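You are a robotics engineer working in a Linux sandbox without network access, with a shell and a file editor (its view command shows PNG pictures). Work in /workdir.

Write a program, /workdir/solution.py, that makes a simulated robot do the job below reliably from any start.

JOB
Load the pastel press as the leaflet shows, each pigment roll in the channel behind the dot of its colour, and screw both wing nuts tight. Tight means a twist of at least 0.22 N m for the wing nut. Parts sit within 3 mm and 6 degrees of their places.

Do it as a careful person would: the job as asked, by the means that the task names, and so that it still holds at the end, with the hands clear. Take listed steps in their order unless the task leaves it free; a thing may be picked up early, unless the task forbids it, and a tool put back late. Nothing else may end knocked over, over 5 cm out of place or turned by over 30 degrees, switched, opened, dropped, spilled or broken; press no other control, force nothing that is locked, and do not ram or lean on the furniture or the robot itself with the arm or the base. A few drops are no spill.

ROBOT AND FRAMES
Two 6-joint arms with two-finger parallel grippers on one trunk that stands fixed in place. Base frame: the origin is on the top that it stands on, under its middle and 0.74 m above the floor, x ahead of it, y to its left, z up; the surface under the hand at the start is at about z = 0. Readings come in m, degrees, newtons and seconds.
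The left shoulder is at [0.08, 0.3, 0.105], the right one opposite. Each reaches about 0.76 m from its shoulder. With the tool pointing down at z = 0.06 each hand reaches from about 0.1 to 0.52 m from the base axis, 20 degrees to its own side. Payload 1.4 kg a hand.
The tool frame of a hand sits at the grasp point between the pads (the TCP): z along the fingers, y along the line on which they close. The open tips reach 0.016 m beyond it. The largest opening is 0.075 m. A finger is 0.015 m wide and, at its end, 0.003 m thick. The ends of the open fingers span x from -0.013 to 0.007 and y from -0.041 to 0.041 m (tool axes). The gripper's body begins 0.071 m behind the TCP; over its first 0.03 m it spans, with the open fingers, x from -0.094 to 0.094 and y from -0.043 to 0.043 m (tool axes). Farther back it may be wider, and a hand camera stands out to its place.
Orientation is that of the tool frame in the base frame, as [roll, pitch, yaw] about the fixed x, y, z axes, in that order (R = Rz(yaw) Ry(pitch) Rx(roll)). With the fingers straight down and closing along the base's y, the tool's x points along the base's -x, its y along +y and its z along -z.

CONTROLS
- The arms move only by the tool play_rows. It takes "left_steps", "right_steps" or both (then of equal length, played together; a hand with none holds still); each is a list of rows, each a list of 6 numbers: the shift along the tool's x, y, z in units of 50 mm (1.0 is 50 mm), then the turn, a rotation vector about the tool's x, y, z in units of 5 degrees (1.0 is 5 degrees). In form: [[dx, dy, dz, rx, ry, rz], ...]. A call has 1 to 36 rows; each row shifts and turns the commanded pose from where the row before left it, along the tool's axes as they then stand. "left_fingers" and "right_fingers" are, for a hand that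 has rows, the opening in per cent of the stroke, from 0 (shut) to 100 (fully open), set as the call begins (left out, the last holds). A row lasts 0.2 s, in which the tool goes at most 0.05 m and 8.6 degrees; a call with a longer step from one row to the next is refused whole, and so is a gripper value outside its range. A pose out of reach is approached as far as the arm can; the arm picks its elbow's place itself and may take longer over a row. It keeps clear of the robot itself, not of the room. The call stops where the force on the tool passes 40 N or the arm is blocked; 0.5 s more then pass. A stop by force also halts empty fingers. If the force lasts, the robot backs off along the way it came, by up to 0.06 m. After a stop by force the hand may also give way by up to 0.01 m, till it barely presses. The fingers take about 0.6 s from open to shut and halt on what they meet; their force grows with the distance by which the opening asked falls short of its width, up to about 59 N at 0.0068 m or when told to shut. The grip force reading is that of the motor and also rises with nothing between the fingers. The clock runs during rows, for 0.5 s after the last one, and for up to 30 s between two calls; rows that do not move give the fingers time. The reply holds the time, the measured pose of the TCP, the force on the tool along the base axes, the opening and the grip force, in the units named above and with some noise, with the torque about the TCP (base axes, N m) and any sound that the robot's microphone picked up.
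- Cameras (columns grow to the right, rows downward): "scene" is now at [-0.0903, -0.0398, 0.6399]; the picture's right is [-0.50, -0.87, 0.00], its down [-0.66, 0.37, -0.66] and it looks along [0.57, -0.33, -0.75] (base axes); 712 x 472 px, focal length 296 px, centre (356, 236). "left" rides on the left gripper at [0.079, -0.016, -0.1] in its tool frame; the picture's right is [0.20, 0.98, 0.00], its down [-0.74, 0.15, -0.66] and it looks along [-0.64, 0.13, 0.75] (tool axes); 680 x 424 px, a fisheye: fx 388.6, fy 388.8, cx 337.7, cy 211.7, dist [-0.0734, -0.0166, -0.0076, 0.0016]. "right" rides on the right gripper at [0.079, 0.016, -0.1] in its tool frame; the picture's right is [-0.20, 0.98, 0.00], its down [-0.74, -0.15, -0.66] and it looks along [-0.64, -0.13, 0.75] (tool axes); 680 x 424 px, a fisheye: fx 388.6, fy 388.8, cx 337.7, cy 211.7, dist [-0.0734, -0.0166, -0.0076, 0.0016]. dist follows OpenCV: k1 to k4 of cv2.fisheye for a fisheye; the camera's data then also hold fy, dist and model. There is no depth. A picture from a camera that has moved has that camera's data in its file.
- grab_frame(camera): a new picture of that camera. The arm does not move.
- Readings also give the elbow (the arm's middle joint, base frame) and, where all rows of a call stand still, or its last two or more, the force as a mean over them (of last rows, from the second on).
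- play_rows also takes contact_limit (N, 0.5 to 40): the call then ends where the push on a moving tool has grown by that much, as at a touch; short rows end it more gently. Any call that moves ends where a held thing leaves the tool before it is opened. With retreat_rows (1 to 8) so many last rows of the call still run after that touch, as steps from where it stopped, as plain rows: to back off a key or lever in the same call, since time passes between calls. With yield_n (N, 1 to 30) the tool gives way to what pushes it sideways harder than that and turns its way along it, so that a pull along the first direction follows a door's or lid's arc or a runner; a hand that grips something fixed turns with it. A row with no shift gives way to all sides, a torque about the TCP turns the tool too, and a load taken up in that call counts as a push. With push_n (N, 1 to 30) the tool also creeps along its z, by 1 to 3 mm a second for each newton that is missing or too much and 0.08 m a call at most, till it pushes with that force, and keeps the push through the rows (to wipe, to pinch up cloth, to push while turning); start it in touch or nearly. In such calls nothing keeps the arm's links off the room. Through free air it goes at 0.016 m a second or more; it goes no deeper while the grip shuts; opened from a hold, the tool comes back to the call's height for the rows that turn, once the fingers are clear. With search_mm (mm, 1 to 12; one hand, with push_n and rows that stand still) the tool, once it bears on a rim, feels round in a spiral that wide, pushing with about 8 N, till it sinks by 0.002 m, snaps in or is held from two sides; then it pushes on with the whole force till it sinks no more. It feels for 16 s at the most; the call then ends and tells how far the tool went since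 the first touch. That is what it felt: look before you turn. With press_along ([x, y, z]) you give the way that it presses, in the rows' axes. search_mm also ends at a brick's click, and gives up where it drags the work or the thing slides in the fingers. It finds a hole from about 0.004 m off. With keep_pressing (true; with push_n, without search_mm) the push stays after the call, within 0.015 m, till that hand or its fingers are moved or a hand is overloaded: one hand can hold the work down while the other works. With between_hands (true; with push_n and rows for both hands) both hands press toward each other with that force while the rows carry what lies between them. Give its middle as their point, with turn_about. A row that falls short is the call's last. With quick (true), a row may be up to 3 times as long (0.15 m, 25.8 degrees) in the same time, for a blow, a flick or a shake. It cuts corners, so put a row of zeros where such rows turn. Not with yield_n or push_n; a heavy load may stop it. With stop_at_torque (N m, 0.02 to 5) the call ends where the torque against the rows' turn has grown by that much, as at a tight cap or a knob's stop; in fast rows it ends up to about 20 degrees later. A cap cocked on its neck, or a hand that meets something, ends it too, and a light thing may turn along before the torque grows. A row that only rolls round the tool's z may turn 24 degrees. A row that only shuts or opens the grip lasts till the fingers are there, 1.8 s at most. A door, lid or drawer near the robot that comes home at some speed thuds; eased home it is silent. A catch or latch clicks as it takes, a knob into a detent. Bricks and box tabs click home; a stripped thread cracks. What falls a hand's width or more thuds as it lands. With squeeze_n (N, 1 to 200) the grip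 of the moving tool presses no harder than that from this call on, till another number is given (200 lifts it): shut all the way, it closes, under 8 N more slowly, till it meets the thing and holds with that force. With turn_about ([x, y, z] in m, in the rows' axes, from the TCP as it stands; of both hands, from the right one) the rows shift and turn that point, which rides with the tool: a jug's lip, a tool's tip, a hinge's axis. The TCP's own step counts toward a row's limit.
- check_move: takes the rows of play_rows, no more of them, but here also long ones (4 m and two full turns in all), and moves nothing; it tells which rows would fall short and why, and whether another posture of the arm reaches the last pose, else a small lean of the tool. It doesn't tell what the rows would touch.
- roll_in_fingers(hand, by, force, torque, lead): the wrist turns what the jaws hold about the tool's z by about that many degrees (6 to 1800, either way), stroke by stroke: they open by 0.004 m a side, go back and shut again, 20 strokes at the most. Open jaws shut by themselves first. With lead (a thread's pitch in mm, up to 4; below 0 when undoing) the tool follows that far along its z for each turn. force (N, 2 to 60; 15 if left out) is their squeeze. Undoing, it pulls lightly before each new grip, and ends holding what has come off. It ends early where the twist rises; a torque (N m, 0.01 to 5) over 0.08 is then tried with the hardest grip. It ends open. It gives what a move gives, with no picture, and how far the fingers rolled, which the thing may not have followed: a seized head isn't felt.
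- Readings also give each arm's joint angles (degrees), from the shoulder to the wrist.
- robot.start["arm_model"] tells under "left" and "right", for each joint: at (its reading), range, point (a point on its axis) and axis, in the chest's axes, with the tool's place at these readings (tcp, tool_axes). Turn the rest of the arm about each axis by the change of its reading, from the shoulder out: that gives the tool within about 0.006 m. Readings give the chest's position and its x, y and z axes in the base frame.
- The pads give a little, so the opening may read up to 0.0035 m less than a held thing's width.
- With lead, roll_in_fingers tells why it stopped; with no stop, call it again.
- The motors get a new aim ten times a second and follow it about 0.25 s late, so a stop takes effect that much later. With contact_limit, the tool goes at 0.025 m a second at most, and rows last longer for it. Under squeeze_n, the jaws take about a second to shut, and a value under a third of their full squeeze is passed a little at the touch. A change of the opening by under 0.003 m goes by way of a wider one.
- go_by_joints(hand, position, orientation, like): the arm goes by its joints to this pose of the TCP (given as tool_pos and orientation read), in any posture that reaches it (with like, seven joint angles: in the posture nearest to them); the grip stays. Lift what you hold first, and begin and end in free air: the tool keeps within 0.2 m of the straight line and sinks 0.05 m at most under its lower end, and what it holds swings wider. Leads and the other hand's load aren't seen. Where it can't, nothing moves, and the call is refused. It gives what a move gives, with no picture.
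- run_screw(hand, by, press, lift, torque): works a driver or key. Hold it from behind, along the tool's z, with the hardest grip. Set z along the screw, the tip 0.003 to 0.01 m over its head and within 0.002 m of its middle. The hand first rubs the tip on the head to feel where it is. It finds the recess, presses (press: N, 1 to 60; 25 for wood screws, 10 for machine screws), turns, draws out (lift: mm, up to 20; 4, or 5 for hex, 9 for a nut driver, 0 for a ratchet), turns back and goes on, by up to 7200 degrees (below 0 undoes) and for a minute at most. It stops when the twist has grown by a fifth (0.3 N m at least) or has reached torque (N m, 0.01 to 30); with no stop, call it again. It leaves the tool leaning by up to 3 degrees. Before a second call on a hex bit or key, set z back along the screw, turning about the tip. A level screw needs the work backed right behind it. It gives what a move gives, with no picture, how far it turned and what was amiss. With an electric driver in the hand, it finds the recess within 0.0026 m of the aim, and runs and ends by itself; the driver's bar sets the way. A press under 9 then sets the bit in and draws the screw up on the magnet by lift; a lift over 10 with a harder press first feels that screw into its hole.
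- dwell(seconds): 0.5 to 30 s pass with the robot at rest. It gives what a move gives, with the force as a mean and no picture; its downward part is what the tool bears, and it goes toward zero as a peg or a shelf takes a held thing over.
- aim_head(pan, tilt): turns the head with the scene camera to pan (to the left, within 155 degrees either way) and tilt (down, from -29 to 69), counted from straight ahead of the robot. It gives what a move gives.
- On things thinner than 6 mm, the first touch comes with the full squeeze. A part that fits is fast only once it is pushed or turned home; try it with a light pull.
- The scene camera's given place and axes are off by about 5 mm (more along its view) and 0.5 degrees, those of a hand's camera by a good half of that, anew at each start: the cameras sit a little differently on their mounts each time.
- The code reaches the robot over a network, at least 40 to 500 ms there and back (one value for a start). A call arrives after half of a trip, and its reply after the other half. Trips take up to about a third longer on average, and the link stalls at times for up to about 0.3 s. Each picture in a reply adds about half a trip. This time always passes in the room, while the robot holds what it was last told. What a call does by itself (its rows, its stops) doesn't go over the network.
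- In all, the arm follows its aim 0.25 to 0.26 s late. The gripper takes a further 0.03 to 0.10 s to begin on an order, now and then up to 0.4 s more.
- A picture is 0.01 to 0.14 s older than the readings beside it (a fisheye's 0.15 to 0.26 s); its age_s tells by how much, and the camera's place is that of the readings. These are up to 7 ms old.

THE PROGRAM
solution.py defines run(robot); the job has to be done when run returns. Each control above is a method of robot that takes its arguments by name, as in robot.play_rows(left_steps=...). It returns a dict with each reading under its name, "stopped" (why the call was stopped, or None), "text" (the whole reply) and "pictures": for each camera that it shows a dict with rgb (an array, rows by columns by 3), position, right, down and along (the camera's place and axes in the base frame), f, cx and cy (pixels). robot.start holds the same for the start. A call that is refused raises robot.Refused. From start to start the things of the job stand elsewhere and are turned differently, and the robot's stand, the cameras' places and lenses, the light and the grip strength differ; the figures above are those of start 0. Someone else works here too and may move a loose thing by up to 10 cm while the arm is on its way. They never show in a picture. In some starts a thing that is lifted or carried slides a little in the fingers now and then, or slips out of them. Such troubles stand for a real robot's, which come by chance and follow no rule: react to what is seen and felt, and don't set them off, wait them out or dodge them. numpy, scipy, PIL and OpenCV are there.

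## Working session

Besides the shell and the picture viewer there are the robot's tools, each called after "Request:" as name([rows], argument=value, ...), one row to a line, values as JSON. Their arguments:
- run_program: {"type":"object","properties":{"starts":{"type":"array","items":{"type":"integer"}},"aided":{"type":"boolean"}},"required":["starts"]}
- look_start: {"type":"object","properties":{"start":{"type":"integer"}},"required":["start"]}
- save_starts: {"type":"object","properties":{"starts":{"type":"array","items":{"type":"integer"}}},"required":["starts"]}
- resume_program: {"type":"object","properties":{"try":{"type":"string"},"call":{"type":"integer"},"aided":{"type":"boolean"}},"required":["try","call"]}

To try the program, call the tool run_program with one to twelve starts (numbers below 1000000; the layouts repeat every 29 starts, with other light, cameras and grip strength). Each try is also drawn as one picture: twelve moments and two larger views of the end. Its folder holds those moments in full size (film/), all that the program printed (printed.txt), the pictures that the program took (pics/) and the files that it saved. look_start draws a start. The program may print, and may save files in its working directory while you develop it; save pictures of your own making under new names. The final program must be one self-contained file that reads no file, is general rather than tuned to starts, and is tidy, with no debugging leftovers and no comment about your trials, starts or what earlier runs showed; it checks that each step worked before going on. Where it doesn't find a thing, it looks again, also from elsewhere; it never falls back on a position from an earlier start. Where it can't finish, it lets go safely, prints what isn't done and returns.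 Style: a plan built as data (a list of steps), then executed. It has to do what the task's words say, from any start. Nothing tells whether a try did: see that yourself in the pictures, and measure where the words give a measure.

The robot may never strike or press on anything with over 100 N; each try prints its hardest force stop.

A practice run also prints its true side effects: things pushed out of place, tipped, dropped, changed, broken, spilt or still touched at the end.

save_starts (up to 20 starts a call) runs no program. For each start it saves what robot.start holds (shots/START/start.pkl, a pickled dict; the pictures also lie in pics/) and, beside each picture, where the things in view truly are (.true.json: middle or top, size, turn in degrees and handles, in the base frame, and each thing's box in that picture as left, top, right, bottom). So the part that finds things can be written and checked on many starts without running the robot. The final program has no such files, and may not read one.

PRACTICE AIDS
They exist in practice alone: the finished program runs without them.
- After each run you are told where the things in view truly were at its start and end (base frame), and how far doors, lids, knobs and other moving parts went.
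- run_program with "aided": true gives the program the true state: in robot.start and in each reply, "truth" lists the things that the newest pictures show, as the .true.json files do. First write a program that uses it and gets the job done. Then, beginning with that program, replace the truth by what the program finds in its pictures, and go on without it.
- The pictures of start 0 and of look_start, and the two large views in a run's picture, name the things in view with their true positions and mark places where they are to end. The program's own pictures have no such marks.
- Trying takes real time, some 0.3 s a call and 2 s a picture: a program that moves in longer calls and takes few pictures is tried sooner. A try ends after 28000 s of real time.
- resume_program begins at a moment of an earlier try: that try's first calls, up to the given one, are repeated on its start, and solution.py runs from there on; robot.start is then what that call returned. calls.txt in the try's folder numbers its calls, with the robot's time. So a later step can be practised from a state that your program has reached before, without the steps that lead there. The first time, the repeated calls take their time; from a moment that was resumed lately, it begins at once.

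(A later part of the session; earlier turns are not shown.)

Request:
run_program(starts=[1012,1013,1014,1015,1016,1017,1018,1019,1020,1021,1022,1023], aided=false)

```text
start 1012: the program ran to its end; ended at 1367 s after 403 calls; force stops 0; side effects: none; picture: runs/054_start1012/film.png
truly, at the start (base frame, m): lower mould middle [0.755, -0.467, 0.019], turned -96.0 degrees; steel-backed upper mould middle [0.618, -0.598, 0.02], turned 106.0 degrees; blue pigment roll middle [0.242, -0.168, 0.026], turned 135.0 degrees; yellow pigment roll middle [0.203, -0.129, 0.026], turned 135.0 degrees; red pigment roll middle [0.281, -0.207, 0.026], turned 135.0 degrees; wing nut middle [0.351, -0.115, 0.023], turned 135.0 degrees; wing nut middle [0.291, -0.055, 0.023], turned 135.0 degrees; press bed middle [0.455, -0.323, 0.042], turned 135.0 degrees; press work board middle [0.45, -0.327, 0.011], turned 135.0 degrees; leaflet middle [0.208, -0.539, 0.133], turned 133.0 degrees
truly, at the end (base frame, m): lower mould middle [0.45, -0.328, 0.033], turned -46.0 degrees; steel-backed upper mould middle [0.45, -0.326, 0.052], turned 134.0 degrees; wing nut middle [0.498, -0.375, 0.074], turned 136.0 degrees; wing nut middle [0.402, -0.278, 0.074], turned -8.0 degrees; press bed middle [0.454, -0.323, 0.042], turned 134.0 degrees; press work board middle [0.45, -0.327, 0.011], turned 135.0 degrees; leaflet middle [0.208, -0.541, 0.133], turned 133.0 degrees
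The first wing nut is down and has taken 0.83 N m.
The second wing nut is down and has taken 0.68 N m.
The first wing nut is down and has taken 1.92 N m.
The second wing nut is down and has taken 0.85 N m.
The press is loaded and both wing nuts are tight.

start 1013: the program ran to its end; ended at 1257 s after 427 calls; force stops 0; side effects: none; picture: runs/054_start1013/film.png
truly, at the start (base frame, m): lower mould middle [0.648, -0.537, 0.019], turned -170.0 degrees; steel-backed upper mould middle [0.641, -0.257, 0.02], turned -44.0 degrees; blue pigment roll middle [0.313, -0.168, 0.026], turned 135.0 degrees; yellow pigment roll middle [0.274, -0.129, 0.026], turned 135.0 degrees; red pigment roll middle [0.351, -0.207, 0.026], turned 135.0 degrees; wing nut middle [0.422, -0.115, 0.023], turned 135.0 degrees; wing nut middle [0.362, -0.055, 0.023], turned 135.0 degrees; press work board middle [0.521, -0.327, 0.011], turned 135.0 degrees; press bed middle [0.525, -0.323, 0.042], turned 135.0 degrees; leaflet middle [0.285, -0.546, 0.133], turned 136.0 degrees
truly, at the end (base frame, m): lower mould middle [0.521, -0.327, 0.033], turned 134.0 degrees; steel-backed upper mould middle [0.521, -0.327, 0.052], turned -46.0 degrees; wing nut middle [0.568, -0.375, 0.074], turned 151.0 degrees; wing nut middle [0.473, -0.278, 0.074], turned 163.0 degrees; press bed middle [0.525, -0.323, 0.042], turned 134.0 degrees; press work board middle [0.521, -0.327, 0.011], turned 135.0 degrees; leaflet middle [0.279, -0.555, 0.133], turned 138.0 degrees
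The first wing nut is down and has taken 0.74 N m.
The second wing nut is down and has taken 0.89 N m.
The first wing nut is down and has taken 0.82 N m.
The second wing nut is down and has taken 0.84 N m.
The press is loaded and both wing nuts are tight.

start 1014: the program ran to its end; ended at 1419 s after 430 calls; force stops 0; side effects: none; picture: runs/054_start1014/film.png
truly, at the start (base frame, m): lower mould middle [0.697, 0.179, 0.019], turned 167.0 degrees; steel-backed upper mould middle [0.696, -0.004, 0.02], turned 9.0 degrees; blue pigment roll middle [0.19, 0.052, 0.026], turned -180.0 degrees; yellow pigment roll middle [0.135, 0.052, 0.026], turned -180.0 degrees; red pigment roll middle [0.245, 0.052, 0.026], turned -180.0 degrees; wing nut middle [0.23, 0.167, 0.023], turned -180.0 degrees; wing nut middle [0.134, 0.184, 0.023], turned 153.0 degrees; leaflet middle [0.522, -0.216, 0.133], turned 172.0 degrees; press bed middle [0.45, 0.093, 0.042], turned -180.0 degrees; press work board middle [0.45, 0.087, 0.011], turned -180.0 degrees
truly, at the end (base frame, m): lower mould middle [0.451, 0.087, 0.033], turned 179.0 degrees; steel-backed upper mould middle [0.451, 0.087, 0.052], turned -1.0 degrees; wing nut middle [0.518, 0.086, 0.074], turned 141.0 degrees; wing nut middle [0.382, 0.088, 0.074], turned 156.0 degrees; leaflet middle [0.522, -0.216, 0.133], turned 172.0 degrees; press bed middle [0.45, 0.093, 0.042], turned 179.0 degrees; press work board middle [0.45, 0.087, 0.011], turned 180.0 degrees
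The first wing nut is down and has taken 0.66 N m.
The second wing nut is down and has taken 0.63 N m.
The first wing nut is down and has taken 0.85 N m.
The second wing nut is down and has taken 0.66 N m.
The press is loaded and both wing nuts are tight.

start 1015: the program ran to its end; ended at 1346 s after 475 calls; force stops 0; side effects: none; picture: runs/054_start1015/film.png
truly, at the start (base frame, m): lower mould middle [0.793, -0.362, 0.016], turned -52.0 degrees; steel-backed upper mould middle [0.612, -0.497, 0.02], turned -109.0 degrees; blue pigment roll middle [0.313, -0.168, 0.026], turned 135.0 degrees; yellow pigment roll middle [0.274, -0.129, 0.026], turned 135.0 degrees; red pigment roll middle [0.351, -0.207, 0.026], turned 135.0 degrees; wing nut middle [0.422, -0.115, 0.023], turned 135.0 degrees; wing nut middle [0.343, -0.046, 0.023], turned 70.0 degrees; press work board middle [0.521, -0.327, 0.011], turned 135.0 degrees; press bed middle [0.525, -0.323, 0.042], turned 135.0 degrees; leaflet middle [0.266, -0.52, 0.133], turned 143.0 degrees
truly, at the end (base frame, m): lower mould middle [0.52, -0.327, 0.033], turned -46.0 degrees; steel-backed upper mould middle [0.521, -0.327, 0.052], turned 134.0 degrees; wing nut middle [0.569, -0.376, 0.074], turned 152.0 degrees; wing nut middle [0.473, -0.278, 0.074], turned 2.0 degrees; press bed middle [0.525, -0.323, 0.042], turned 134.0 degrees; press work board middle [0.521, -0.327, 0.011], turned 135.0 degrees; leaflet middle [0.262, -0.529, 0.133], turned 145.0 degrees
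The first wing nut is down and has taken 0.61 N m.
The second wing nut is down and has taken 0.91 N m.
The first wing nut is down and has taken 0.92 N m.
The second wing nut is down and has taken 1.00 N m.
The press is loaded and both wing nuts are tight.

start 1016: the program ran to its end; ended at 1245 s after 397 calls; force stops 0; side effects: none; picture: runs/054_start1016/film.png
truly, at the start (base frame, m): lower mould middle [0.728, -0.396, 0.019], turned 89.0 degrees; steel-backed upper mould middle [0.6, -0.523, 0.02], turned 175.0 degrees; blue pigment roll middle [0.242, -0.098, 0.026], turned 135.0 degrees; yellow pigment roll middle [0.203, -0.059, 0.026], turned 135.0 degrees; red pigment roll middle [0.281, -0.136, 0.026], turned 135.0 degrees; wing nut middle [0.351, -0.045, 0.023], turned 135.0 degrees; wing nut middle [0.291, 0.016, 0.023], turned 135.0 degrees; press bed middle [0.455, -0.252, 0.042], turned 135.0 degrees; press work board middle [0.45, -0.257, 0.011], turned 135.0 degrees; leaflet middle [0.282, -0.529, 0.133], turned 140.0 degrees
truly, at the end (base frame, m): lower mould middle [0.45, -0.256, 0.033], turned 134.0 degrees; steel-backed upper mould middle [0.45, -0.256, 0.052], turned 134.0 degrees; wing nut middle [0.403, -0.208, 0.074], turned 171.0 degrees; wing nut middle [0.498, -0.305, 0.074], turned -16.0 degrees; press bed middle [0.454, -0.252, 0.042], turned 134.0 degrees; press work board middle [0.45, -0.256, 0.011], turned 135.0 degrees; leaflet middle [0.278, -0.536, 0.133], turned 142.0 degrees
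The first wing nut is down and has taken 0.84 N m.
The second wing nut is down and has taken 0.79 N m.
The first wing nut is down and has taken 0.76 N m.
The second wing nut is down and has taken 0.95 N m.
The press is loaded and both wing nuts are tight.

start 1017: the program ran to its end; ended at 1208 s after 390 calls; force stops 0; side effects: none; picture: runs/054_start1017/film.png
truly, at the start (base frame, m): lower mould middle [0.777, -0.356, 0.018], turned -77.0 degrees; steel-backed upper mould middle [0.61, -0.195, 0.019], turned 7.0 degrees; blue pigment roll middle [0.242, -0.098, 0.026], turned 135.0 degrees; yellow pigment roll middle [0.203, -0.059, 0.026], turned 135.0 degrees; red pigment roll middle [0.281, -0.136, 0.026], turned 135.0 degrees; wing nut middle [0.329, -0.047, 0.023], turned -144.0 degrees; wing nut middle [0.291, 0.016, 0.023], turned 135.0 degrees; press bed middle [0.455, -0.252, 0.042], turned 135.0 degrees; press work board middle [0.45, -0.257, 0.011], turned 135.0 degrees; leaflet middle [0.283, -0.533, 0.133], turned 139.0 degrees
truly, at the end (base frame, m): lower mould middle [0.45, -0.257, 0.033], turned -45.0 degrees; steel-backed upper mould middle [0.45, -0.256, 0.052], turned -45.0 degrees; wing nut middle [0.403, -0.208, 0.074], turned -123.0 degrees; wing nut middle [0.498, -0.305, 0.074], turned 38.0 degrees; press bed middle [0.455, -0.252, 0.042], turned 135.0 degrees; press work board middle [0.45, -0.256, 0.011], turned 135.0 degrees; leaflet middle [0.283, -0.533, 0.133], turned 139.0 degrees
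The first wing nut is down and has taken 0.62 N m.
The second wing nut is down and has taken 0.72 N m.
The first wing nut is down and has taken 0.72 N m.
The second wing nut is down and has taken 0.81 N m.
The press is loaded and both wing nuts are tight.

start 1018: the program ran to its end; ended at 1229 s after 374 calls; force stops 0; side effects: none; picture: runs/054_start1018/film.png
truly, at the start (base frame, m): lower mould middle [0.725, -0.407, 0.019], turned 161.0 degrees; steel-backed upper mould middle [0.665, -0.58, 0.02], turned 164.0 degrees; blue pigment roll middle [0.242, -0.168, 0.026], turned 135.0 degrees; yellow pigment roll middle [0.203, -0.129, 0.026], turned 135.0 degrees; red pigment roll middle [0.281, -0.207, 0.026], turned 135.0 degrees; wing nut middle [0.345, -0.132, 0.023], turned -37.0 degrees; wing nut middle [0.291, -0.055, 0.023], turned 135.0 degrees; press bed middle [0.455, -0.323, 0.042], turned 135.0 degrees; press work board middle [0.45, -0.327, 0.011], turned 135.0 degrees; leaflet middle [0.232, -0.544, 0.133], turned 125.0 degrees
truly, at the end (base frame, m): lower mould middle [0.451, -0.327, 0.033], turned 134.0 degrees; steel-backed upper mould middle [0.451, -0.327, 0.052], turned 134.0 degrees; wing nut middle [0.403, -0.278, 0.074], turned -32.0 degrees; wing nut middle [0.498, -0.375, 0.074], turned -17.0 degrees; press bed middle [0.455, -0.323, 0.042], turned 134.0 degrees; press work board middle [0.451, -0.327, 0.011], turned 135.0 degrees; leaflet middle [0.209, -0.567, 0.133], turned 133.0 degrees
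The first wing nut is down and has taken 0.67 N m.
The second wing nut is down and has taken 0.91 N m.
The first wing nut is down and has taken 0.86 N m.
The second wing nut is down and has taken 2.55 N m.
The press is loaded and both wing nuts are tight.

start 1019: the program ran to its end; ended at 1302 s after 405 calls; force stops 0; side effects: none; picture: runs/054_start1019/film.png
truly, at the start (base frame, m): lower mould middle [0.634, -0.453, 0.019], turned 49.0 degrees; steel-backed upper mould middle [0.605, -0.188, 0.019], turned -165.0 degrees; blue pigment roll middle [0.242, -0.098, 0.026], turned 135.0 degrees; yellow pigment roll middle [0.203, -0.059, 0.026], turned 135.0 degrees; red pigment roll middle [0.281, -0.136, 0.026], turned 135.0 degrees; wing nut middle [0.351, -0.045, 0.023], turned 135.0 degrees; wing nut middle [0.291, 0.016, 0.023], turned 135.0 degrees; press bed middle [0.455, -0.252, 0.042], turned 135.0 degrees; press work board middle [0.45, -0.257, 0.011], turned 135.0 degrees; leaflet middle [0.289, -0.535, 0.133], turned 122.0 degrees
truly, at the end (base frame, m): lower mould middle [0.45, -0.257, 0.033], turned -45.0 degrees; steel-backed upper mould middle [0.45, -0.256, 0.052], turned 135.0 degrees; wing nut middle [0.403, -0.208, 0.074], turned 179.0 degrees; wing nut middle [0.498, -0.305, 0.074], turned 38.0 degrees; press bed middle [0.454, -0.252, 0.042], turned 134.0 degrees; press work board middle [0.45, -0.256, 0.011], turned 135.0 degrees; leaflet middle [0.262, -0.556, 0.133], turned 130.0 degrees
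set the lower mould on the studs: the lower mould is not where it was seen
The first wing nut is down and has taken 0.62 N m.
The second wing nut is down and has taken 0.98 N m.
The first wing nut is down and has taken 0.70 N m.
The second wing nut is down and has taken 0.87 N m.
The press is loaded and both wing nuts are tight.

start 1020: the program ran to its end; ended at 1339 s after 470 calls; force stops 0; side effects: none; picture: runs/054_start1020/film.png
truly, at the start (base frame, m): lower mould middle [0.771, -0.375, 0.019], turned -57.0 degrees; steel-backed upper mould middle [0.598, -0.501, 0.02], turned 25.0 degrees; blue pigment roll middle [0.242, -0.098, 0.026], turned 135.0 degrees; yellow pigment roll middle [0.203, -0.059, 0.026], turned 135.0 degrees; red pigment roll middle [0.281, -0.136, 0.026], turned 135.0 degrees; wing nut middle [0.337, -0.045, 0.023], turned 153.0 degrees; wing nut middle [0.274, 0.011, 0.023], turned -84.0 degrees; press bed middle [0.455, -0.252, 0.042], turned 135.0 degrees; press work board middle [0.45, -0.257, 0.011], turned 135.0 degrees; leaflet middle [0.275, -0.504, 0.133], turned 128.0 degrees
truly, at the end (base frame, m): lower mould middle [0.45, -0.257, 0.033], turned -46.0 degrees; steel-backed upper mould middle [0.45, -0.256, 0.052], turned -45.0 degrees; wing nut middle [0.403, -0.208, 0.074], turned -153.0 degrees; wing nut middle [0.498, -0.305, 0.074], turned -176.0 degrees; press bed middle [0.455, -0.252, 0.042], turned 134.0 degrees; press work board middle [0.45, -0.256, 0.011], turned 135.0 degrees; leaflet middle [0.248, -0.535, 0.133], turned 137.0 degrees
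set the lower mould on the studs: the lower mould has turned in the fingers
The first wing nut is down and has taken 0.95 N m.
screw the near wing nut tight: stopped in row 8 (right hand): the held thing left the tool
The second wing nut is down and has taken 0.79 N m.
The first wing nut is down and has taken 0.90 N m.
The second wing nut is down and has taken 0.68 N m.
The press is loaded and both wing nuts are tight.

start 1021: the program ran to its end; ended at 1303 s after 405 calls; force stops 0; side effects: none; picture: runs/054_start1021/film.png
truly, at the start (base frame, m): lower mould middle [0.767, -0.455, 0.019], turned -83.0 degrees; steel-backed upper mould middle [0.552, -0.519, 0.02], turned 159.0 degrees; blue pigment roll middle [0.242, -0.168, 0.026], turned 135.0 degrees; yellow pigment roll middle [0.203, -0.129, 0.026], turned 135.0 degrees; red pigment roll middle [0.281, -0.207, 0.026], turned 135.0 degrees; wing nut middle [0.351, -0.115, 0.023], turned 135.0 degrees; wing nut middle [0.29, -0.035, 0.023], turned -29.0 degrees; press bed middle [0.455, -0.323, 0.042], turned 135.0 degrees; press work board middle [0.45, -0.327, 0.011], turned 135.0 degrees; leaflet middle [0.242, -0.561, 0.133], turned 138.0 degrees
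truly, at the end (base frame, m): lower mould middle [0.45, -0.328, 0.033], turned -46.0 degrees; steel-backed upper mould middle [0.451, -0.327, 0.052], turned 134.0 degrees; wing nut middle [0.403, -0.278, 0.074], turned 147.0 degrees; wing nut middle [0.498, -0.376, 0.074], turned -49.0 degrees; press bed middle [0.455, -0.323, 0.042], turned 134.0 degrees; press work board middle [0.451, -0.327, 0.011], turned 135.0 degrees; leaflet middle [0.242, -0.561, 0.133], turned 138.0 degrees
The first wing nut is down and has taken 0.82 N m.
The second wing nut is down and has taken 0.98 N m.
The first wing nut is down and has taken 2.59 N m.
The second wing nut is down and has taken 2.53 N m.
The press is loaded and both wing nuts are tight.

start 1022: the program ran to its end; ended at 1190 s after 413 calls; force stops 0; side effects: none; picture: runs/054_start1022/film.png
truly, at the start (base frame, m): lower mould middle [0.554, -0.181, 0.019], turned -67.0 degrees; steel-backed upper mould middle [0.66, -0.54, 0.02], turned 180.0 degrees; blue pigment roll middle [0.242, -0.098, 0.026], turned 135.0 degrees; yellow pigment roll middle [0.203, -0.059, 0.026], turned 135.0 degrees; red pigment roll middle [0.281, -0.136, 0.026], turned 135.0 degrees; wing nut middle [0.351, -0.045, 0.023], turned 135.0 degrees; wing nut middle [0.291, 0.016, 0.023], turned 135.0 degrees; press bed middle [0.455, -0.252, 0.042], turned 135.0 degrees; press work board middle [0.45, -0.257, 0.011], turned 135.0 degrees; leaflet middle [0.282, -0.518, 0.133], turned 131.0 degrees
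truly, at the end (base frame, m): lower mould middle [0.45, -0.257, 0.033], turned -46.0 degrees; steel-backed upper mould middle [0.45, -0.256, 0.052], turned 135.0 degrees; wing nut middle [0.403, -0.208, 0.074], turned 160.0 degrees; wing nut middle [0.498, -0.305, 0.074], turned 3.0 degrees; press bed middle [0.455, -0.252, 0.042], turned 134.0 degrees; press work board middle [0.45, -0.257, 0.011], turned 135.0 degrees; leaflet middle [0.256, -0.55, 0.133], turned 140.0 degrees
The first wing nut is down and has taken 0.84 N m.
The second wing nut is down and has taken 0.76 N m.
The first wing nut is down and has taken 0.83 N m.
The second wing nut is down and has taken 2.34 N m.
The press is loaded and both wing nuts are tight.

start 1023: the program ran to its end; ended at 1088 s after 379 calls; force stops 0; side effects: none; picture: runs/054_start1023/film.png
truly, at the start (base frame, m): lower mould middle [0.582, -0.196, 0.019], turned 139.0 degrees; steel-backed upper mould middle [0.598, -0.443, 0.02], turned -45.0 degrees; blue pigment roll middle [0.242, -0.098, 0.026], turned 135.0 degrees; yellow pigment roll middle [0.203, -0.059, 0.026], turned 135.0 degrees; red pigment roll middle [0.281, -0.136, 0.026], turned 135.0 degrees; wing nut middle [0.351, -0.045, 0.023], turned 135.0 degrees; wing nut middle [0.291, 0.016, 0.023], turned 135.0 degrees; press bed middle [0.455, -0.252, 0.042], turned 135.0 degrees; press work board middle [0.45, -0.257, 0.011], turned 135.0 degrees; leaflet middle [0.317, -0.535, 0.133], turned 139.0 degrees
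truly, at the end (base frame, m): lower mould middle [0.45, -0.257, 0.033], turned 134.0 degrees; steel-backed upper mould middle [0.451, -0.256, 0.052], turned -46.0 degrees; wing nut middle [0.403, -0.208, 0.074], turned -159.0 degrees; wing nut middle [0.498, -0.305, 0.074], turned 14.0 degrees; press bed middle [0.455, -0.252, 0.042], turned 134.0 degrees; press work board middle [0.45, -0.257, 0.011], turned 135.0 degrees; leaflet middle [0.317, -0.535, 0.133], turned 139.0 degrees
The first wing nut is down and has taken 0.71 N m.
The second wing nut is down and has taken 0.91 N m.
The first wing nut is down and has taken 0.85 N m.
The second wing nut is down and has taken 0.85 N m.
The press is loaded and both wing nuts are tight.
```

```bash
cd /workdir; python dev/rollcheck.py 'runs/054_*'; python - <<'E'
import numpy as np
L={1012:((.208,-.539,133),(.208,-.541,133)),1013:((.285,-.546,136),(.279,-.555,138)),1015:((.266,-.52,143),(.262,-.529,145)),1016:((.282,-.529,140),(.278,-.536,142)),1018:((.232,-.544,125),(.209,-.567,133)),1019:((.289,-.535,122),(.262,-.556,130)),1020:((.275,-.504,128),(.248,-.535,137)),1022:((.282,-.518,131),(.256,-.55,140))}
for s,(a,b) in L.items(): print(s,round(1000*np.hypot(a[0]-b[0],a[1]-b[1])),'mm',b[2]-a[2],'deg')
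E
```

```text
1012 2 mm 0 deg
1013 11 mm 2 deg
1015 10 mm 2 deg
1016 8 mm 2 deg
1018 33 mm 8 deg
1019 34 mm 8 deg
1020 41 mm 9 deg
1022 41 mm 9 deg
```

View /workdir/v/a.png

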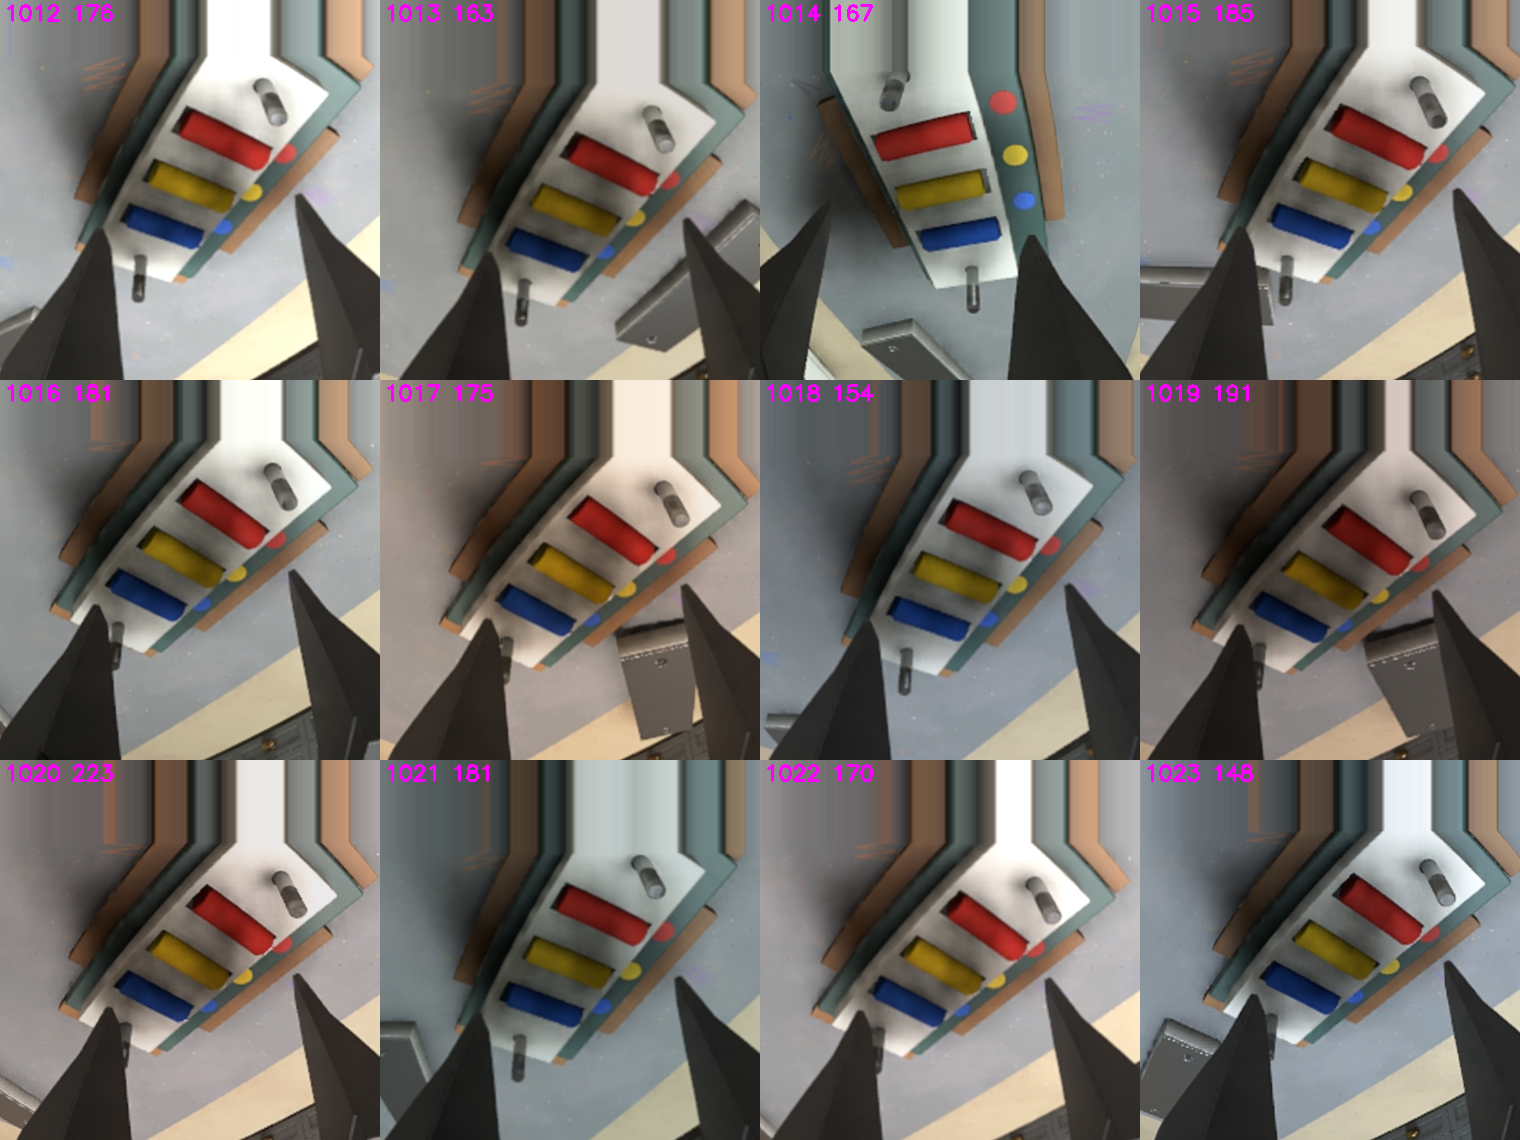

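View /workdir/runs/054_start1020/film.png

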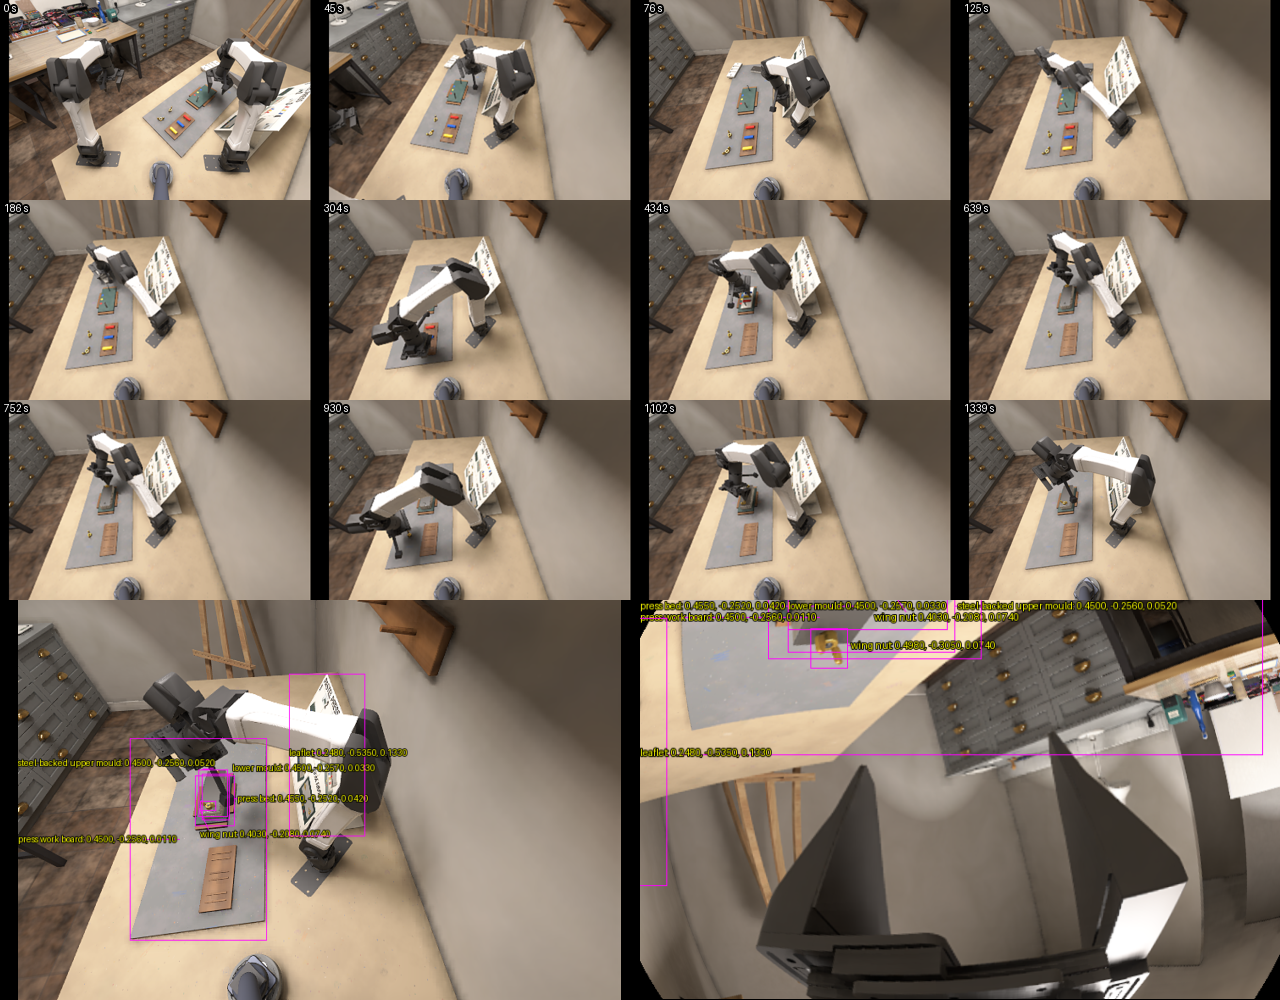

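Request:
run_program(starts=[1024,1025,1026,1027,1028,1029,1030,1031,1032,1033,1034,1035], aided=false)

```text
start 1024: the program ran to its end; ended at 2260 s after 741 calls; force stops 0; side effects: none; picture: runs/055_start1024/film.png
truly, at the start (base frame, m): lower mould middle [0.689, 0.258, 0.017], turned -147.0 degrees; steel-backed upper mould middle [0.752, 0.02, 0.02], turned 149.0 degrees; blue pigment roll middle [0.29, 0.052, 0.026], turned 180.0 degrees; yellow pigment roll middle [0.235, 0.052, 0.026], turned 180.0 degrees; red pigment roll middle [0.345, 0.052, 0.026], turned 180.0 degrees; wing nut middle [0.33, 0.167, 0.023], turned 180.0 degrees; wing nut middle [0.245, 0.167, 0.023], turned 180.0 degrees; leaflet middle [0.556, -0.218, 0.133], turned 171.0 degrees; press bed middle [0.55, 0.093, 0.042], turned 180.0 degrees; press work board middle [0.55, 0.087, 0.011], turned 180.0 degrees
truly, at the end (base frame, m): lower mould middle [0.551, 0.088, 0.033], turned 179.0 degrees; steel-backed upper mould middle [0.551, 0.088, 0.052], turned 179.0 degrees; wing nut middle [0.618, 0.087, 0.074], turned 132.0 degrees; wing nut middle [0.482, 0.088, 0.074], turned 131.0 degrees; leaflet middle [0.556, -0.218, 0.133], turned 171.0 degrees; press bed middle [0.55, 0.093, 0.042], turned 179.0 degrees; press work board middle [0.55, 0.087, 0.011], turned 180.0 degrees
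set the upper mould on the studs: the upper mould cannot be brought within grasp
The first wing nut is down and has taken 0.47 N m.
The second wing nut is down and has taken 0.64 N m.
The first wing nut is down and has taken 0.37 N m.
The second wing nut is down and has taken 0.76 N m.
The press is loaded and both wing nuts are tight.

start 1025: the program ran to its end; ended at 1203 s after 418 calls; force stops 0; side effects: none; picture: runs/055_start1025/film.png
truly, at the start (base frame, m): lower mould middle [0.741, -0.455, 0.019], turned -82.0 degrees; steel-backed upper mould middle [0.593, -0.614, 0.02], turned 86.0 degrees; blue pigment roll middle [0.242, -0.168, 0.026], turned 135.0 degrees; yellow pigment roll middle [0.203, -0.129, 0.026], turned 135.0 degrees; red pigment roll middle [0.281, -0.207, 0.026], turned 135.0 degrees; wing nut middle [0.351, -0.115, 0.023], turned 135.0 degrees; wing nut middle [0.291, -0.055, 0.023], turned 135.0 degrees; press bed middle [0.455, -0.323, 0.042], turned 135.0 degrees; press work board middle [0.45, -0.327, 0.011], turned 135.0 degrees; leaflet middle [0.22, -0.551, 0.133], turned 131.0 degrees
truly, at the end (base frame, m): lower mould middle [0.45, -0.326, 0.033], turned -46.0 degrees; steel-backed upper mould middle [0.45, -0.326, 0.052], turned 134.0 degrees; wing nut middle [0.498, -0.375, 0.074], turned 135.0 degrees; wing nut middle [0.403, -0.278, 0.074], turned 18.0 degrees; press bed middle [0.455, -0.323, 0.042], turned 134.0 degrees; press work board middle [0.45, -0.327, 0.011], turned 135.0 degrees; leaflet middle [0.22, -0.552, 0.133], turned 132.0 degrees
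The first wing nut is down and has taken 1.01 N m.
The second wing nut is down and has taken 0.80 N m.
The first wing nut is down and has taken 0.90 N m.
The second wing nut is down and has taken 0.85 N m.
The press is loaded and both wing nuts are tight.

start 1026: the simulator could not run this start; take another

start 1027: the program ran to its end; ended at 1100 s after 379 calls; force stops 0; side effects: none; picture: runs/055_start1027/film.png
truly, at the start (base frame, m): lower mould middle [0.733, -0.518, 0.019], turned 8.0 degrees; steel-backed upper mould middle [0.395, -0.419, 0.02], turned 145.0 degrees; blue pigment roll middle [0.242, -0.168, 0.026], turned 135.0 degrees; yellow pigment roll middle [0.203, -0.129, 0.026], turned 135.0 degrees; red pigment roll middle [0.251, -0.194, 0.026], turned 148.0 degrees; wing nut middle [0.351, -0.115, 0.023], turned 135.0 degrees; wing nut middle [0.301, -0.073, 0.023], turned 96.0 degrees; press bed middle [0.455, -0.323, 0.042], turned 135.0 degrees; press work board middle [0.45, -0.327, 0.011], turned 135.0 degrees; leaflet middle [0.275, -0.541, 0.133], turned 132.0 degrees
truly, at the end (base frame, m): lower mould middle [0.45, -0.327, 0.033], turned -46.0 degrees; steel-backed upper mould middle [0.45, -0.327, 0.052], turned 134.0 degrees; wing nut middle [0.498, -0.376, 0.074], turned 142.0 degrees; wing nut middle [0.403, -0.278, 0.074], turned -18.0 degrees; press bed middle [0.455, -0.323, 0.042], turned 134.0 degrees; press work board middle [0.45, -0.327, 0.011], turned 135.0 degrees; leaflet middle [0.26, -0.558, 0.133], turned 137.0 degrees
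The first wing nut is down and has taken 0.72 N m.
screw the near wing nut tight: the second wing nut is not where it was seen
The second wing nut is down and has taken 0.84 N m.
The first wing nut is down and has taken 1.94 N m.
The second wing nut is down and has taken 0.93 N m.
The press is loaded and both wing nuts are tight.

start 1028: the program ran to its end; ended at 1514 s after 511 calls; force stops 1, the hardest at 40 N; side effects: none; picture: runs/055_start1028/film.png
truly, at the start (base frame, m): lower mould middle [0.645, -0.492, 0.019], turned 112.0 degrees; steel-backed upper mould middle [0.734, -0.618, 0.02], turned 52.0 degrees; blue pigment roll middle [0.313, -0.168, 0.026], turned 135.0 degrees; yellow pigment roll middle [0.274, -0.129, 0.026], turned 135.0 degrees; red pigment roll middle [0.374, -0.295, 0.018], turned 116.0 degrees; wing nut middle [0.422, -0.115, 0.023], turned 135.0 degrees; wing nut middle [0.375, -0.069, 0.023], turned -81.0 degrees; press work board middle [0.521, -0.327, 0.011], turned 135.0 degrees; press bed middle [0.525, -0.323, 0.042], turned 135.0 degrees; leaflet middle [0.286, -0.531, 0.133], turned 136.0 degrees
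truly, at the end (base frame, m): lower mould middle [0.521, -0.328, 0.033], turned 134.0 degrees; steel-backed upper mould middle [0.522, -0.327, 0.052], turned -46.0 degrees; wing nut middle [0.569, -0.376, 0.074], turned 141.0 degrees; wing nut middle [0.474, -0.278, 0.074], turned 164.0 degrees; press bed middle [0.525, -0.323, 0.042], turned 134.0 degrees; press work board middle [0.521, -0.327, 0.011], turned 135.0 degrees; leaflet middle [0.271, -0.553, 0.133], turned 142.0 degrees
set the upper mould on the studs: stopped in row 3 (right hand): the force on the tool passed its limit at 40 N (the readings are from after the stop)
The first wing nut is down and has taken 0.96 N m.
The second wing nut is down and has taken 0.63 N m.
The first wing nut is down and has taken 0.79 N m.
The second wing nut is down and has taken 0.94 N m.
The press is loaded and both wing nuts are tight.

start 1029: the program ran to its end; ended at 1304 s after 447 calls; force stops 0; side effects: none; picture: runs/055_start1029/film.png
truly, at the start (base frame, m): lower mould middle [0.774, -0.415, 0.019], turned -103.0 degrees; steel-backed upper mould middle [0.589, -0.231, 0.02], turned 137.0 degrees; blue pigment roll middle [0.313, -0.168, 0.026], turned 135.0 degrees; yellow pigment roll middle [0.274, -0.129, 0.026], turned 135.0 degrees; red pigment roll middle [0.351, -0.207, 0.026], turned 135.0 degrees; wing nut middle [0.441, -0.108, 0.023], turned 71.0 degrees; wing nut middle [0.362, -0.055, 0.023], turned 135.0 degrees; press work board middle [0.521, -0.327, 0.011], turned 135.0 degrees; press bed middle [0.525, -0.323, 0.042], turned 135.0 degrees; leaflet middle [0.26, -0.514, 0.133], turned 138.0 degrees
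truly, at the end (base frame, m): lower mould middle [0.522, -0.327, 0.033], turned 134.0 degrees; steel-backed upper mould middle [0.522, -0.327, 0.052], turned 134.0 degrees; wing nut middle [0.569, -0.375, 0.074], turned -28.0 degrees; wing nut middle [0.474, -0.278, 0.074], turned 147.0 degrees; press bed middle [0.525, -0.323, 0.042], turned 134.0 degrees; press work board middle [0.521, -0.327, 0.011], turned 135.0 degrees; leaflet middle [0.253, -0.525, 0.133], turned 141.0 degrees
The first wing nut is down and has taken 0.63 N m.
The second wing nut is down and has taken 0.76 N m.
The first wing nut is down and has taken 0.97 N m.
The second wing nut is down and has taken 2.17 N m.
The press is loaded and both wing nuts are tight.

start 1030: the program ran to its end; ended at 1431 s after 509 calls; force stops 0; side effects: none; picture: runs/055_start1030/film.png
truly, at the start (base frame, m): lower mould middle [0.761, -0.409, 0.019], turned 74.0 degrees; steel-backed upper mould middle [0.61, -0.61, 0.02], turned -132.0 degrees; blue pigment roll middle [0.313, -0.168, 0.026], turned 135.0 degrees; yellow pigment roll middle [0.274, -0.129, 0.026], turned 135.0 degrees; red pigment roll middle [0.347, -0.171, 0.026], turned -138.0 degrees; wing nut middle [0.426, -0.094, 0.023], turned -26.0 degrees; wing nut middle [0.362, -0.055, 0.023], turned 135.0 degrees; press work board middle [0.521, -0.327, 0.011], turned 135.0 degrees; press bed middle [0.525, -0.323, 0.042], turned 135.0 degrees; leaflet middle [0.277, -0.504, 0.133], turned 131.0 degrees
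truly, at the end (base frame, m): lower mould middle [0.521, -0.327, 0.033], turned -46.0 degrees; steel-backed upper mould middle [0.521, -0.327, 0.052], turned 134.0 degrees; wing nut middle [0.569, -0.376, 0.074], turned -15.0 degrees; wing nut middle [0.473, -0.278, 0.074], turned -161.0 degrees; press bed middle [0.525, -0.323, 0.042], turned 134.0 degrees; press work board middle [0.521, -0.327, 0.011], turned 135.0 degrees; leaflet middle [0.249, -0.537, 0.133], turned 141.0 degrees
The first wing nut is down and has taken 0.61 N m.
The second wing nut is down and has taken 0.82 N m.
The first wing nut is down and has taken 0.66 N m.
The second wing nut is down and has taken 0.73 N m.
The press is loaded and both wing nuts are tight.

start 1031: the program ran to its end; ended at 1612 s after 520 calls; force stops 0; side effects: none; picture: runs/055_start1031/film.png
truly, at the start (base frame, m): lower mould middle [0.803, 0.146, 0.019], turned -108.0 degrees; steel-backed upper mould middle [0.682, 0.032, 0.02], turned -82.0 degrees; blue pigment roll middle [0.19, 0.052, 0.026], turned 180.0 degrees; yellow pigment roll middle [0.135, 0.052, 0.026], turned 180.0 degrees; red pigment roll middle [0.245, 0.052, 0.026], turned 180.0 degrees; wing nut middle [0.22, 0.152, 0.023], turned 15.0 degrees; wing nut middle [0.139, 0.148, 0.023], turned -82.0 degrees; press bed middle [0.45, 0.093, 0.042], turned -180.0 degrees; press work board middle [0.45, 0.087, 0.011], turned -180.0 degrees; leaflet middle [0.542, -0.217, 0.133], turned -176.0 degrees
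truly, at the end (base frame, m): lower mould middle [0.451, 0.087, 0.033], turned -1.0 degrees; steel-backed upper mould middle [0.451, 0.088, 0.052], turned -1.0 degrees; wing nut middle [0.518, 0.087, 0.074], turned -53.0 degrees; wing nut middle [0.382, 0.088, 0.074], turned -179.0 degrees; press bed middle [0.45, 0.093, 0.042], turned 179.0 degrees; press work board middle [0.45, 0.087, 0.011], turned 180.0 degrees; leaflet middle [0.542, -0.217, 0.133], turned -176.0 degrees
set the lower mould on the studs: stopped in row 20 (left hand): the held thing left the tool
set the lower mould on the studs: stopped in row 18 (left hand): the held thing left the tool
set the lower mould on the studs: stopped in row 9 (left hand): the held thing left the tool
lay the third roll: the fingers did not close on the yellow roll
The first wing nut is down and has taken 0.82 N m.
The second wing nut is down and has taken 0.75 N m.
The first wing nut is down and has taken 1.11 N m.
The second wing nut is down and has taken 0.93 N m.
The press is loaded and both wing nuts are tight.

start 1032: the program ran to its end; ended at 1191 s after 394 calls; force stops 0; side effects: none; picture: runs/055_start1032/film.png
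truly, at the start (base frame, m): lower mould middle [0.568, -0.166, 0.019], turned -179.0 degrees; steel-backed upper mould middle [0.762, -0.379, 0.02], turned 161.0 degrees; blue pigment roll middle [0.242, -0.098, 0.026], turned 135.0 degrees; yellow pigment roll middle [0.203, -0.059, 0.026], turned 135.0 degrees; red pigment roll middle [0.281, -0.136, 0.026], turned 135.0 degrees; wing nut middle [0.351, -0.045, 0.023], turned 135.0 degrees; wing nut middle [0.279, 0.006, 0.023], turned -109.0 degrees; press bed middle [0.455, -0.252, 0.042], turned 135.0 degrees; press work board middle [0.45, -0.257, 0.011], turned 135.0 degrees; leaflet middle [0.287, -0.489, 0.133], turned 138.0 degrees
truly, at the end (base frame, m): lower mould middle [0.45, -0.257, 0.033], turned 134.0 degrees; steel-backed upper mould middle [0.451, -0.256, 0.052], turned 134.0 degrees; wing nut middle [0.498, -0.305, 0.074], turned -170.0 degrees; wing nut middle [0.403, -0.208, 0.074], turned -149.0 degrees; press bed middle [0.455, -0.252, 0.042], turned 134.0 degrees; press work board middle [0.45, -0.256, 0.011], turned 135.0 degrees; leaflet middle [0.267, -0.517, 0.133], turned 146.0 degrees
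The first wing nut is down and has taken 0.68 N m.
The second wing nut is down and has taken 0.73 N m.
The first wing nut is down and has taken 0.77 N m.
The second wing nut is down and has taken 0.84 N m.
The press is loaded and both wing nuts are tight.

start 1033: the program ran to its end; ended at 1586 s after 483 calls; force stops 0; side effects: none; picture: runs/055_start1033/film.png
truly, at the start (base frame, m): lower mould middle [0.784, -0.394, 0.019], turned -176.0 degrees; steel-backed upper mould middle [0.648, -0.559, 0.02], turned -136.0 degrees; blue pigment roll middle [0.313, -0.168, 0.026], turned 135.0 degrees; yellow pigment roll middle [0.274, -0.129, 0.026], turned 135.0 degrees; red pigment roll middle [0.351, -0.207, 0.026], turned 135.0 degrees; wing nut middle [0.422, -0.115, 0.023], turned 135.0 degrees; wing nut middle [0.362, -0.055, 0.023], turned 135.0 degrees; press work board middle [0.521, -0.327, 0.011], turned 135.0 degrees; press bed middle [0.525, -0.323, 0.042], turned 135.0 degrees; leaflet middle [0.307, -0.552, 0.133], turned 144.0 degrees
truly, at the end (base frame, m): lower mould middle [0.521, -0.327, 0.033], turned 134.0 degrees; steel-backed upper mould middle [0.521, -0.327, 0.052], turned 134.0 degrees; wing nut middle [0.569, -0.376, 0.074], turned 166.0 degrees; wing nut middle [0.474, -0.278, 0.074], turned 157.0 degrees; press bed middle [0.525, -0.323, 0.042], turned 134.0 degrees; press work board middle [0.521, -0.327, 0.011], turned 135.0 degrees; leaflet middle [0.307, -0.552, 0.133], turned 144.0 degrees
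set the upper mould on the studs: the upper mould has turned in the fingers
while drawing back: stopped in row 1 (right hand): the held thing left the tool
The first wing nut is down and has taken 0.67 N m.
screw the near wing nut tight: stopped in row 8 (right hand): the held thing left the tool
The second wing nut is down and has taken 0.92 N m.
The first wing nut is down and has taken 0.83 N m.
The second wing nut is down and has taken 1.13 N m.
The press is loaded and both wing nuts are tight.

start 1034: the program ran to its end; ended at 1423 s after 453 calls; force stops 0; side effects: none; picture: runs/055_start1034/film.png
truly, at the start (base frame, m): lower mould middle [0.723, 0.232, 0.019], turned 135.0 degrees; steel-backed upper mould middle [0.698, -0.031, 0.02], turned 13.0 degrees; blue pigment roll middle [0.19, 0.063, 0.026], turned 180.0 degrees; yellow pigment roll middle [0.135, 0.067, 0.026], turned 180.0 degrees; red pigment roll middle [0.244, 0.059, 0.026], turned -180.0 degrees; wing nut middle [0.23, 0.167, 0.023], turned 180.0 degrees; wing nut middle [0.145, 0.167, 0.023], turned 180.0 degrees; press bed middle [0.45, 0.093, 0.042], turned 180.0 degrees; press work board middle [0.45, 0.087, 0.011], turned 180.0 degrees; leaflet middle [0.254, -0.111, 0.14], turned 174.0 degrees
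truly, at the end (base frame, m): lower mould middle [0.45, 0.087, 0.033], turned 179.0 degrees; steel-backed upper mould middle [0.449, 0.088, 0.052], turned -1.0 degrees; wing nut middle [0.518, 0.087, 0.074], turned 139.0 degrees; wing nut middle [0.382, 0.088, 0.074], turned 151.0 degrees; leaflet middle [0.256, -0.148, 0.138], turned -180.0 degrees; press bed middle [0.45, 0.093, 0.042], turned 179.0 degrees; press work board middle [0.45, 0.087, 0.011], turned 180.0 degrees
The first wing nut is down and has taken 1.04 N m.
The second wing nut is down and has taken 0.90 N m.
The first wing nut is down and has taken 0.63 N m.
The second wing nut is down and has taken 0.80 N m.
The press is loaded and both wing nuts are tight.

start 1035: the program ran to its end; ended at 1321 s after 455 calls; force stops 0; side effects: none; picture: runs/055_start1035/film.png
truly, at the start (base frame, m): lower mould middle [0.776, -0.491, 0.019], turned -72.0 degrees; steel-backed upper mould middle [0.544, -0.465, 0.02], turned 44.0 degrees; blue pigment roll middle [0.242, -0.168, 0.026], turned 135.0 degrees; yellow pigment roll middle [0.203, -0.129, 0.026], turned 135.0 degrees; red pigment roll middle [0.281, -0.207, 0.026], turned 135.0 degrees; wing nut middle [0.351, -0.115, 0.023], turned 135.0 degrees; wing nut middle [0.291, -0.055, 0.023], turned 135.0 degrees; press bed middle [0.455, -0.323, 0.042], turned 135.0 degrees; press work board middle [0.45, -0.327, 0.011], turned 135.0 degrees; leaflet middle [0.219, -0.551, 0.133], turned 118.0 degrees
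truly, at the end (base frame, m): lower mould middle [0.45, -0.327, 0.033], turned -45.0 degrees; steel-backed upper mould middle [0.45, -0.327, 0.052], turned -46.0 degrees; wing nut middle [0.498, -0.376, 0.074], turned 169.0 degrees; wing nut middle [0.403, -0.278, 0.074], turned 11.0 degrees; press bed middle [0.454, -0.323, 0.042], turned 134.0 degrees; press work board middle [0.45, -0.327, 0.011], turned 135.0 degrees; leaflet middle [0.201, -0.565, 0.133], turned 124.0 degrees
set the upper mould on the studs: stopped in row 12 (right hand): the held thing left the tool
The first wing nut is down and has taken 0.90 N m.
The second wing nut is down and has taken 0.86 N m.
The first wing nut is down and has taken 0.90 N m.
The second wing nut is down and has taken 0.84 N m.
The press is loaded and both wing nuts are tight.
```

```bash
cd /workdir; ls -d runs/055_*; ls -la runs/055_start1026 2>&1 | head; tail -3 runs/055_start1026/calls.txt 2>&1; python dev/rollcheck.py 'runs/055_start10[23][!6]'; python - <<'E'
import numpy as np
L={1025:((.22,-.551,131),(.22,-.552,132)),1027:((.275,-.541,132),(.26,-.558,137)),1028:((.286,-.531,136),(.271,-.553,142)),1029:((.26,-.514,138),(.253,-.525,141)),1030:((.277,-.504,131),(.249,-.537,141)),1032:((.287,-.489,138),(.267,-.517,146)),1034:((.254,-.111,174),(.256,-.148,180)),1035:((.219,-.551,118),(.201,-.565,124))}
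for s,(a,b) in L.items(): print(s,round(1000*np.hypot(a[0]-b[0],a[1]-b[1])),'mm',b[2]-a[2],'deg')
E
```

```text
runs/055_start1024
runs/055_start1025
runs/055_start1027
runs/055_start1028
runs/055_start1029
runs/055_start1030
runs/055_start1031
runs/055_start1032
runs/055_start1033
runs/055_start1034
runs/055_start1035
ls: cannot access 'runs/055_start1026': No such file or directory
tail: cannot open 'runs/055_start1026/calls.txt' for reading: No such file or directory
1025 1 mm 1 deg
1027 23 mm 5 deg
1028 27 mm 6 deg
1029 13 mm 3 deg
1030 43 mm 10 deg
1032 34 mm 8 deg
1034 37 mm 6 deg
1035 23 mm 6 deg
```

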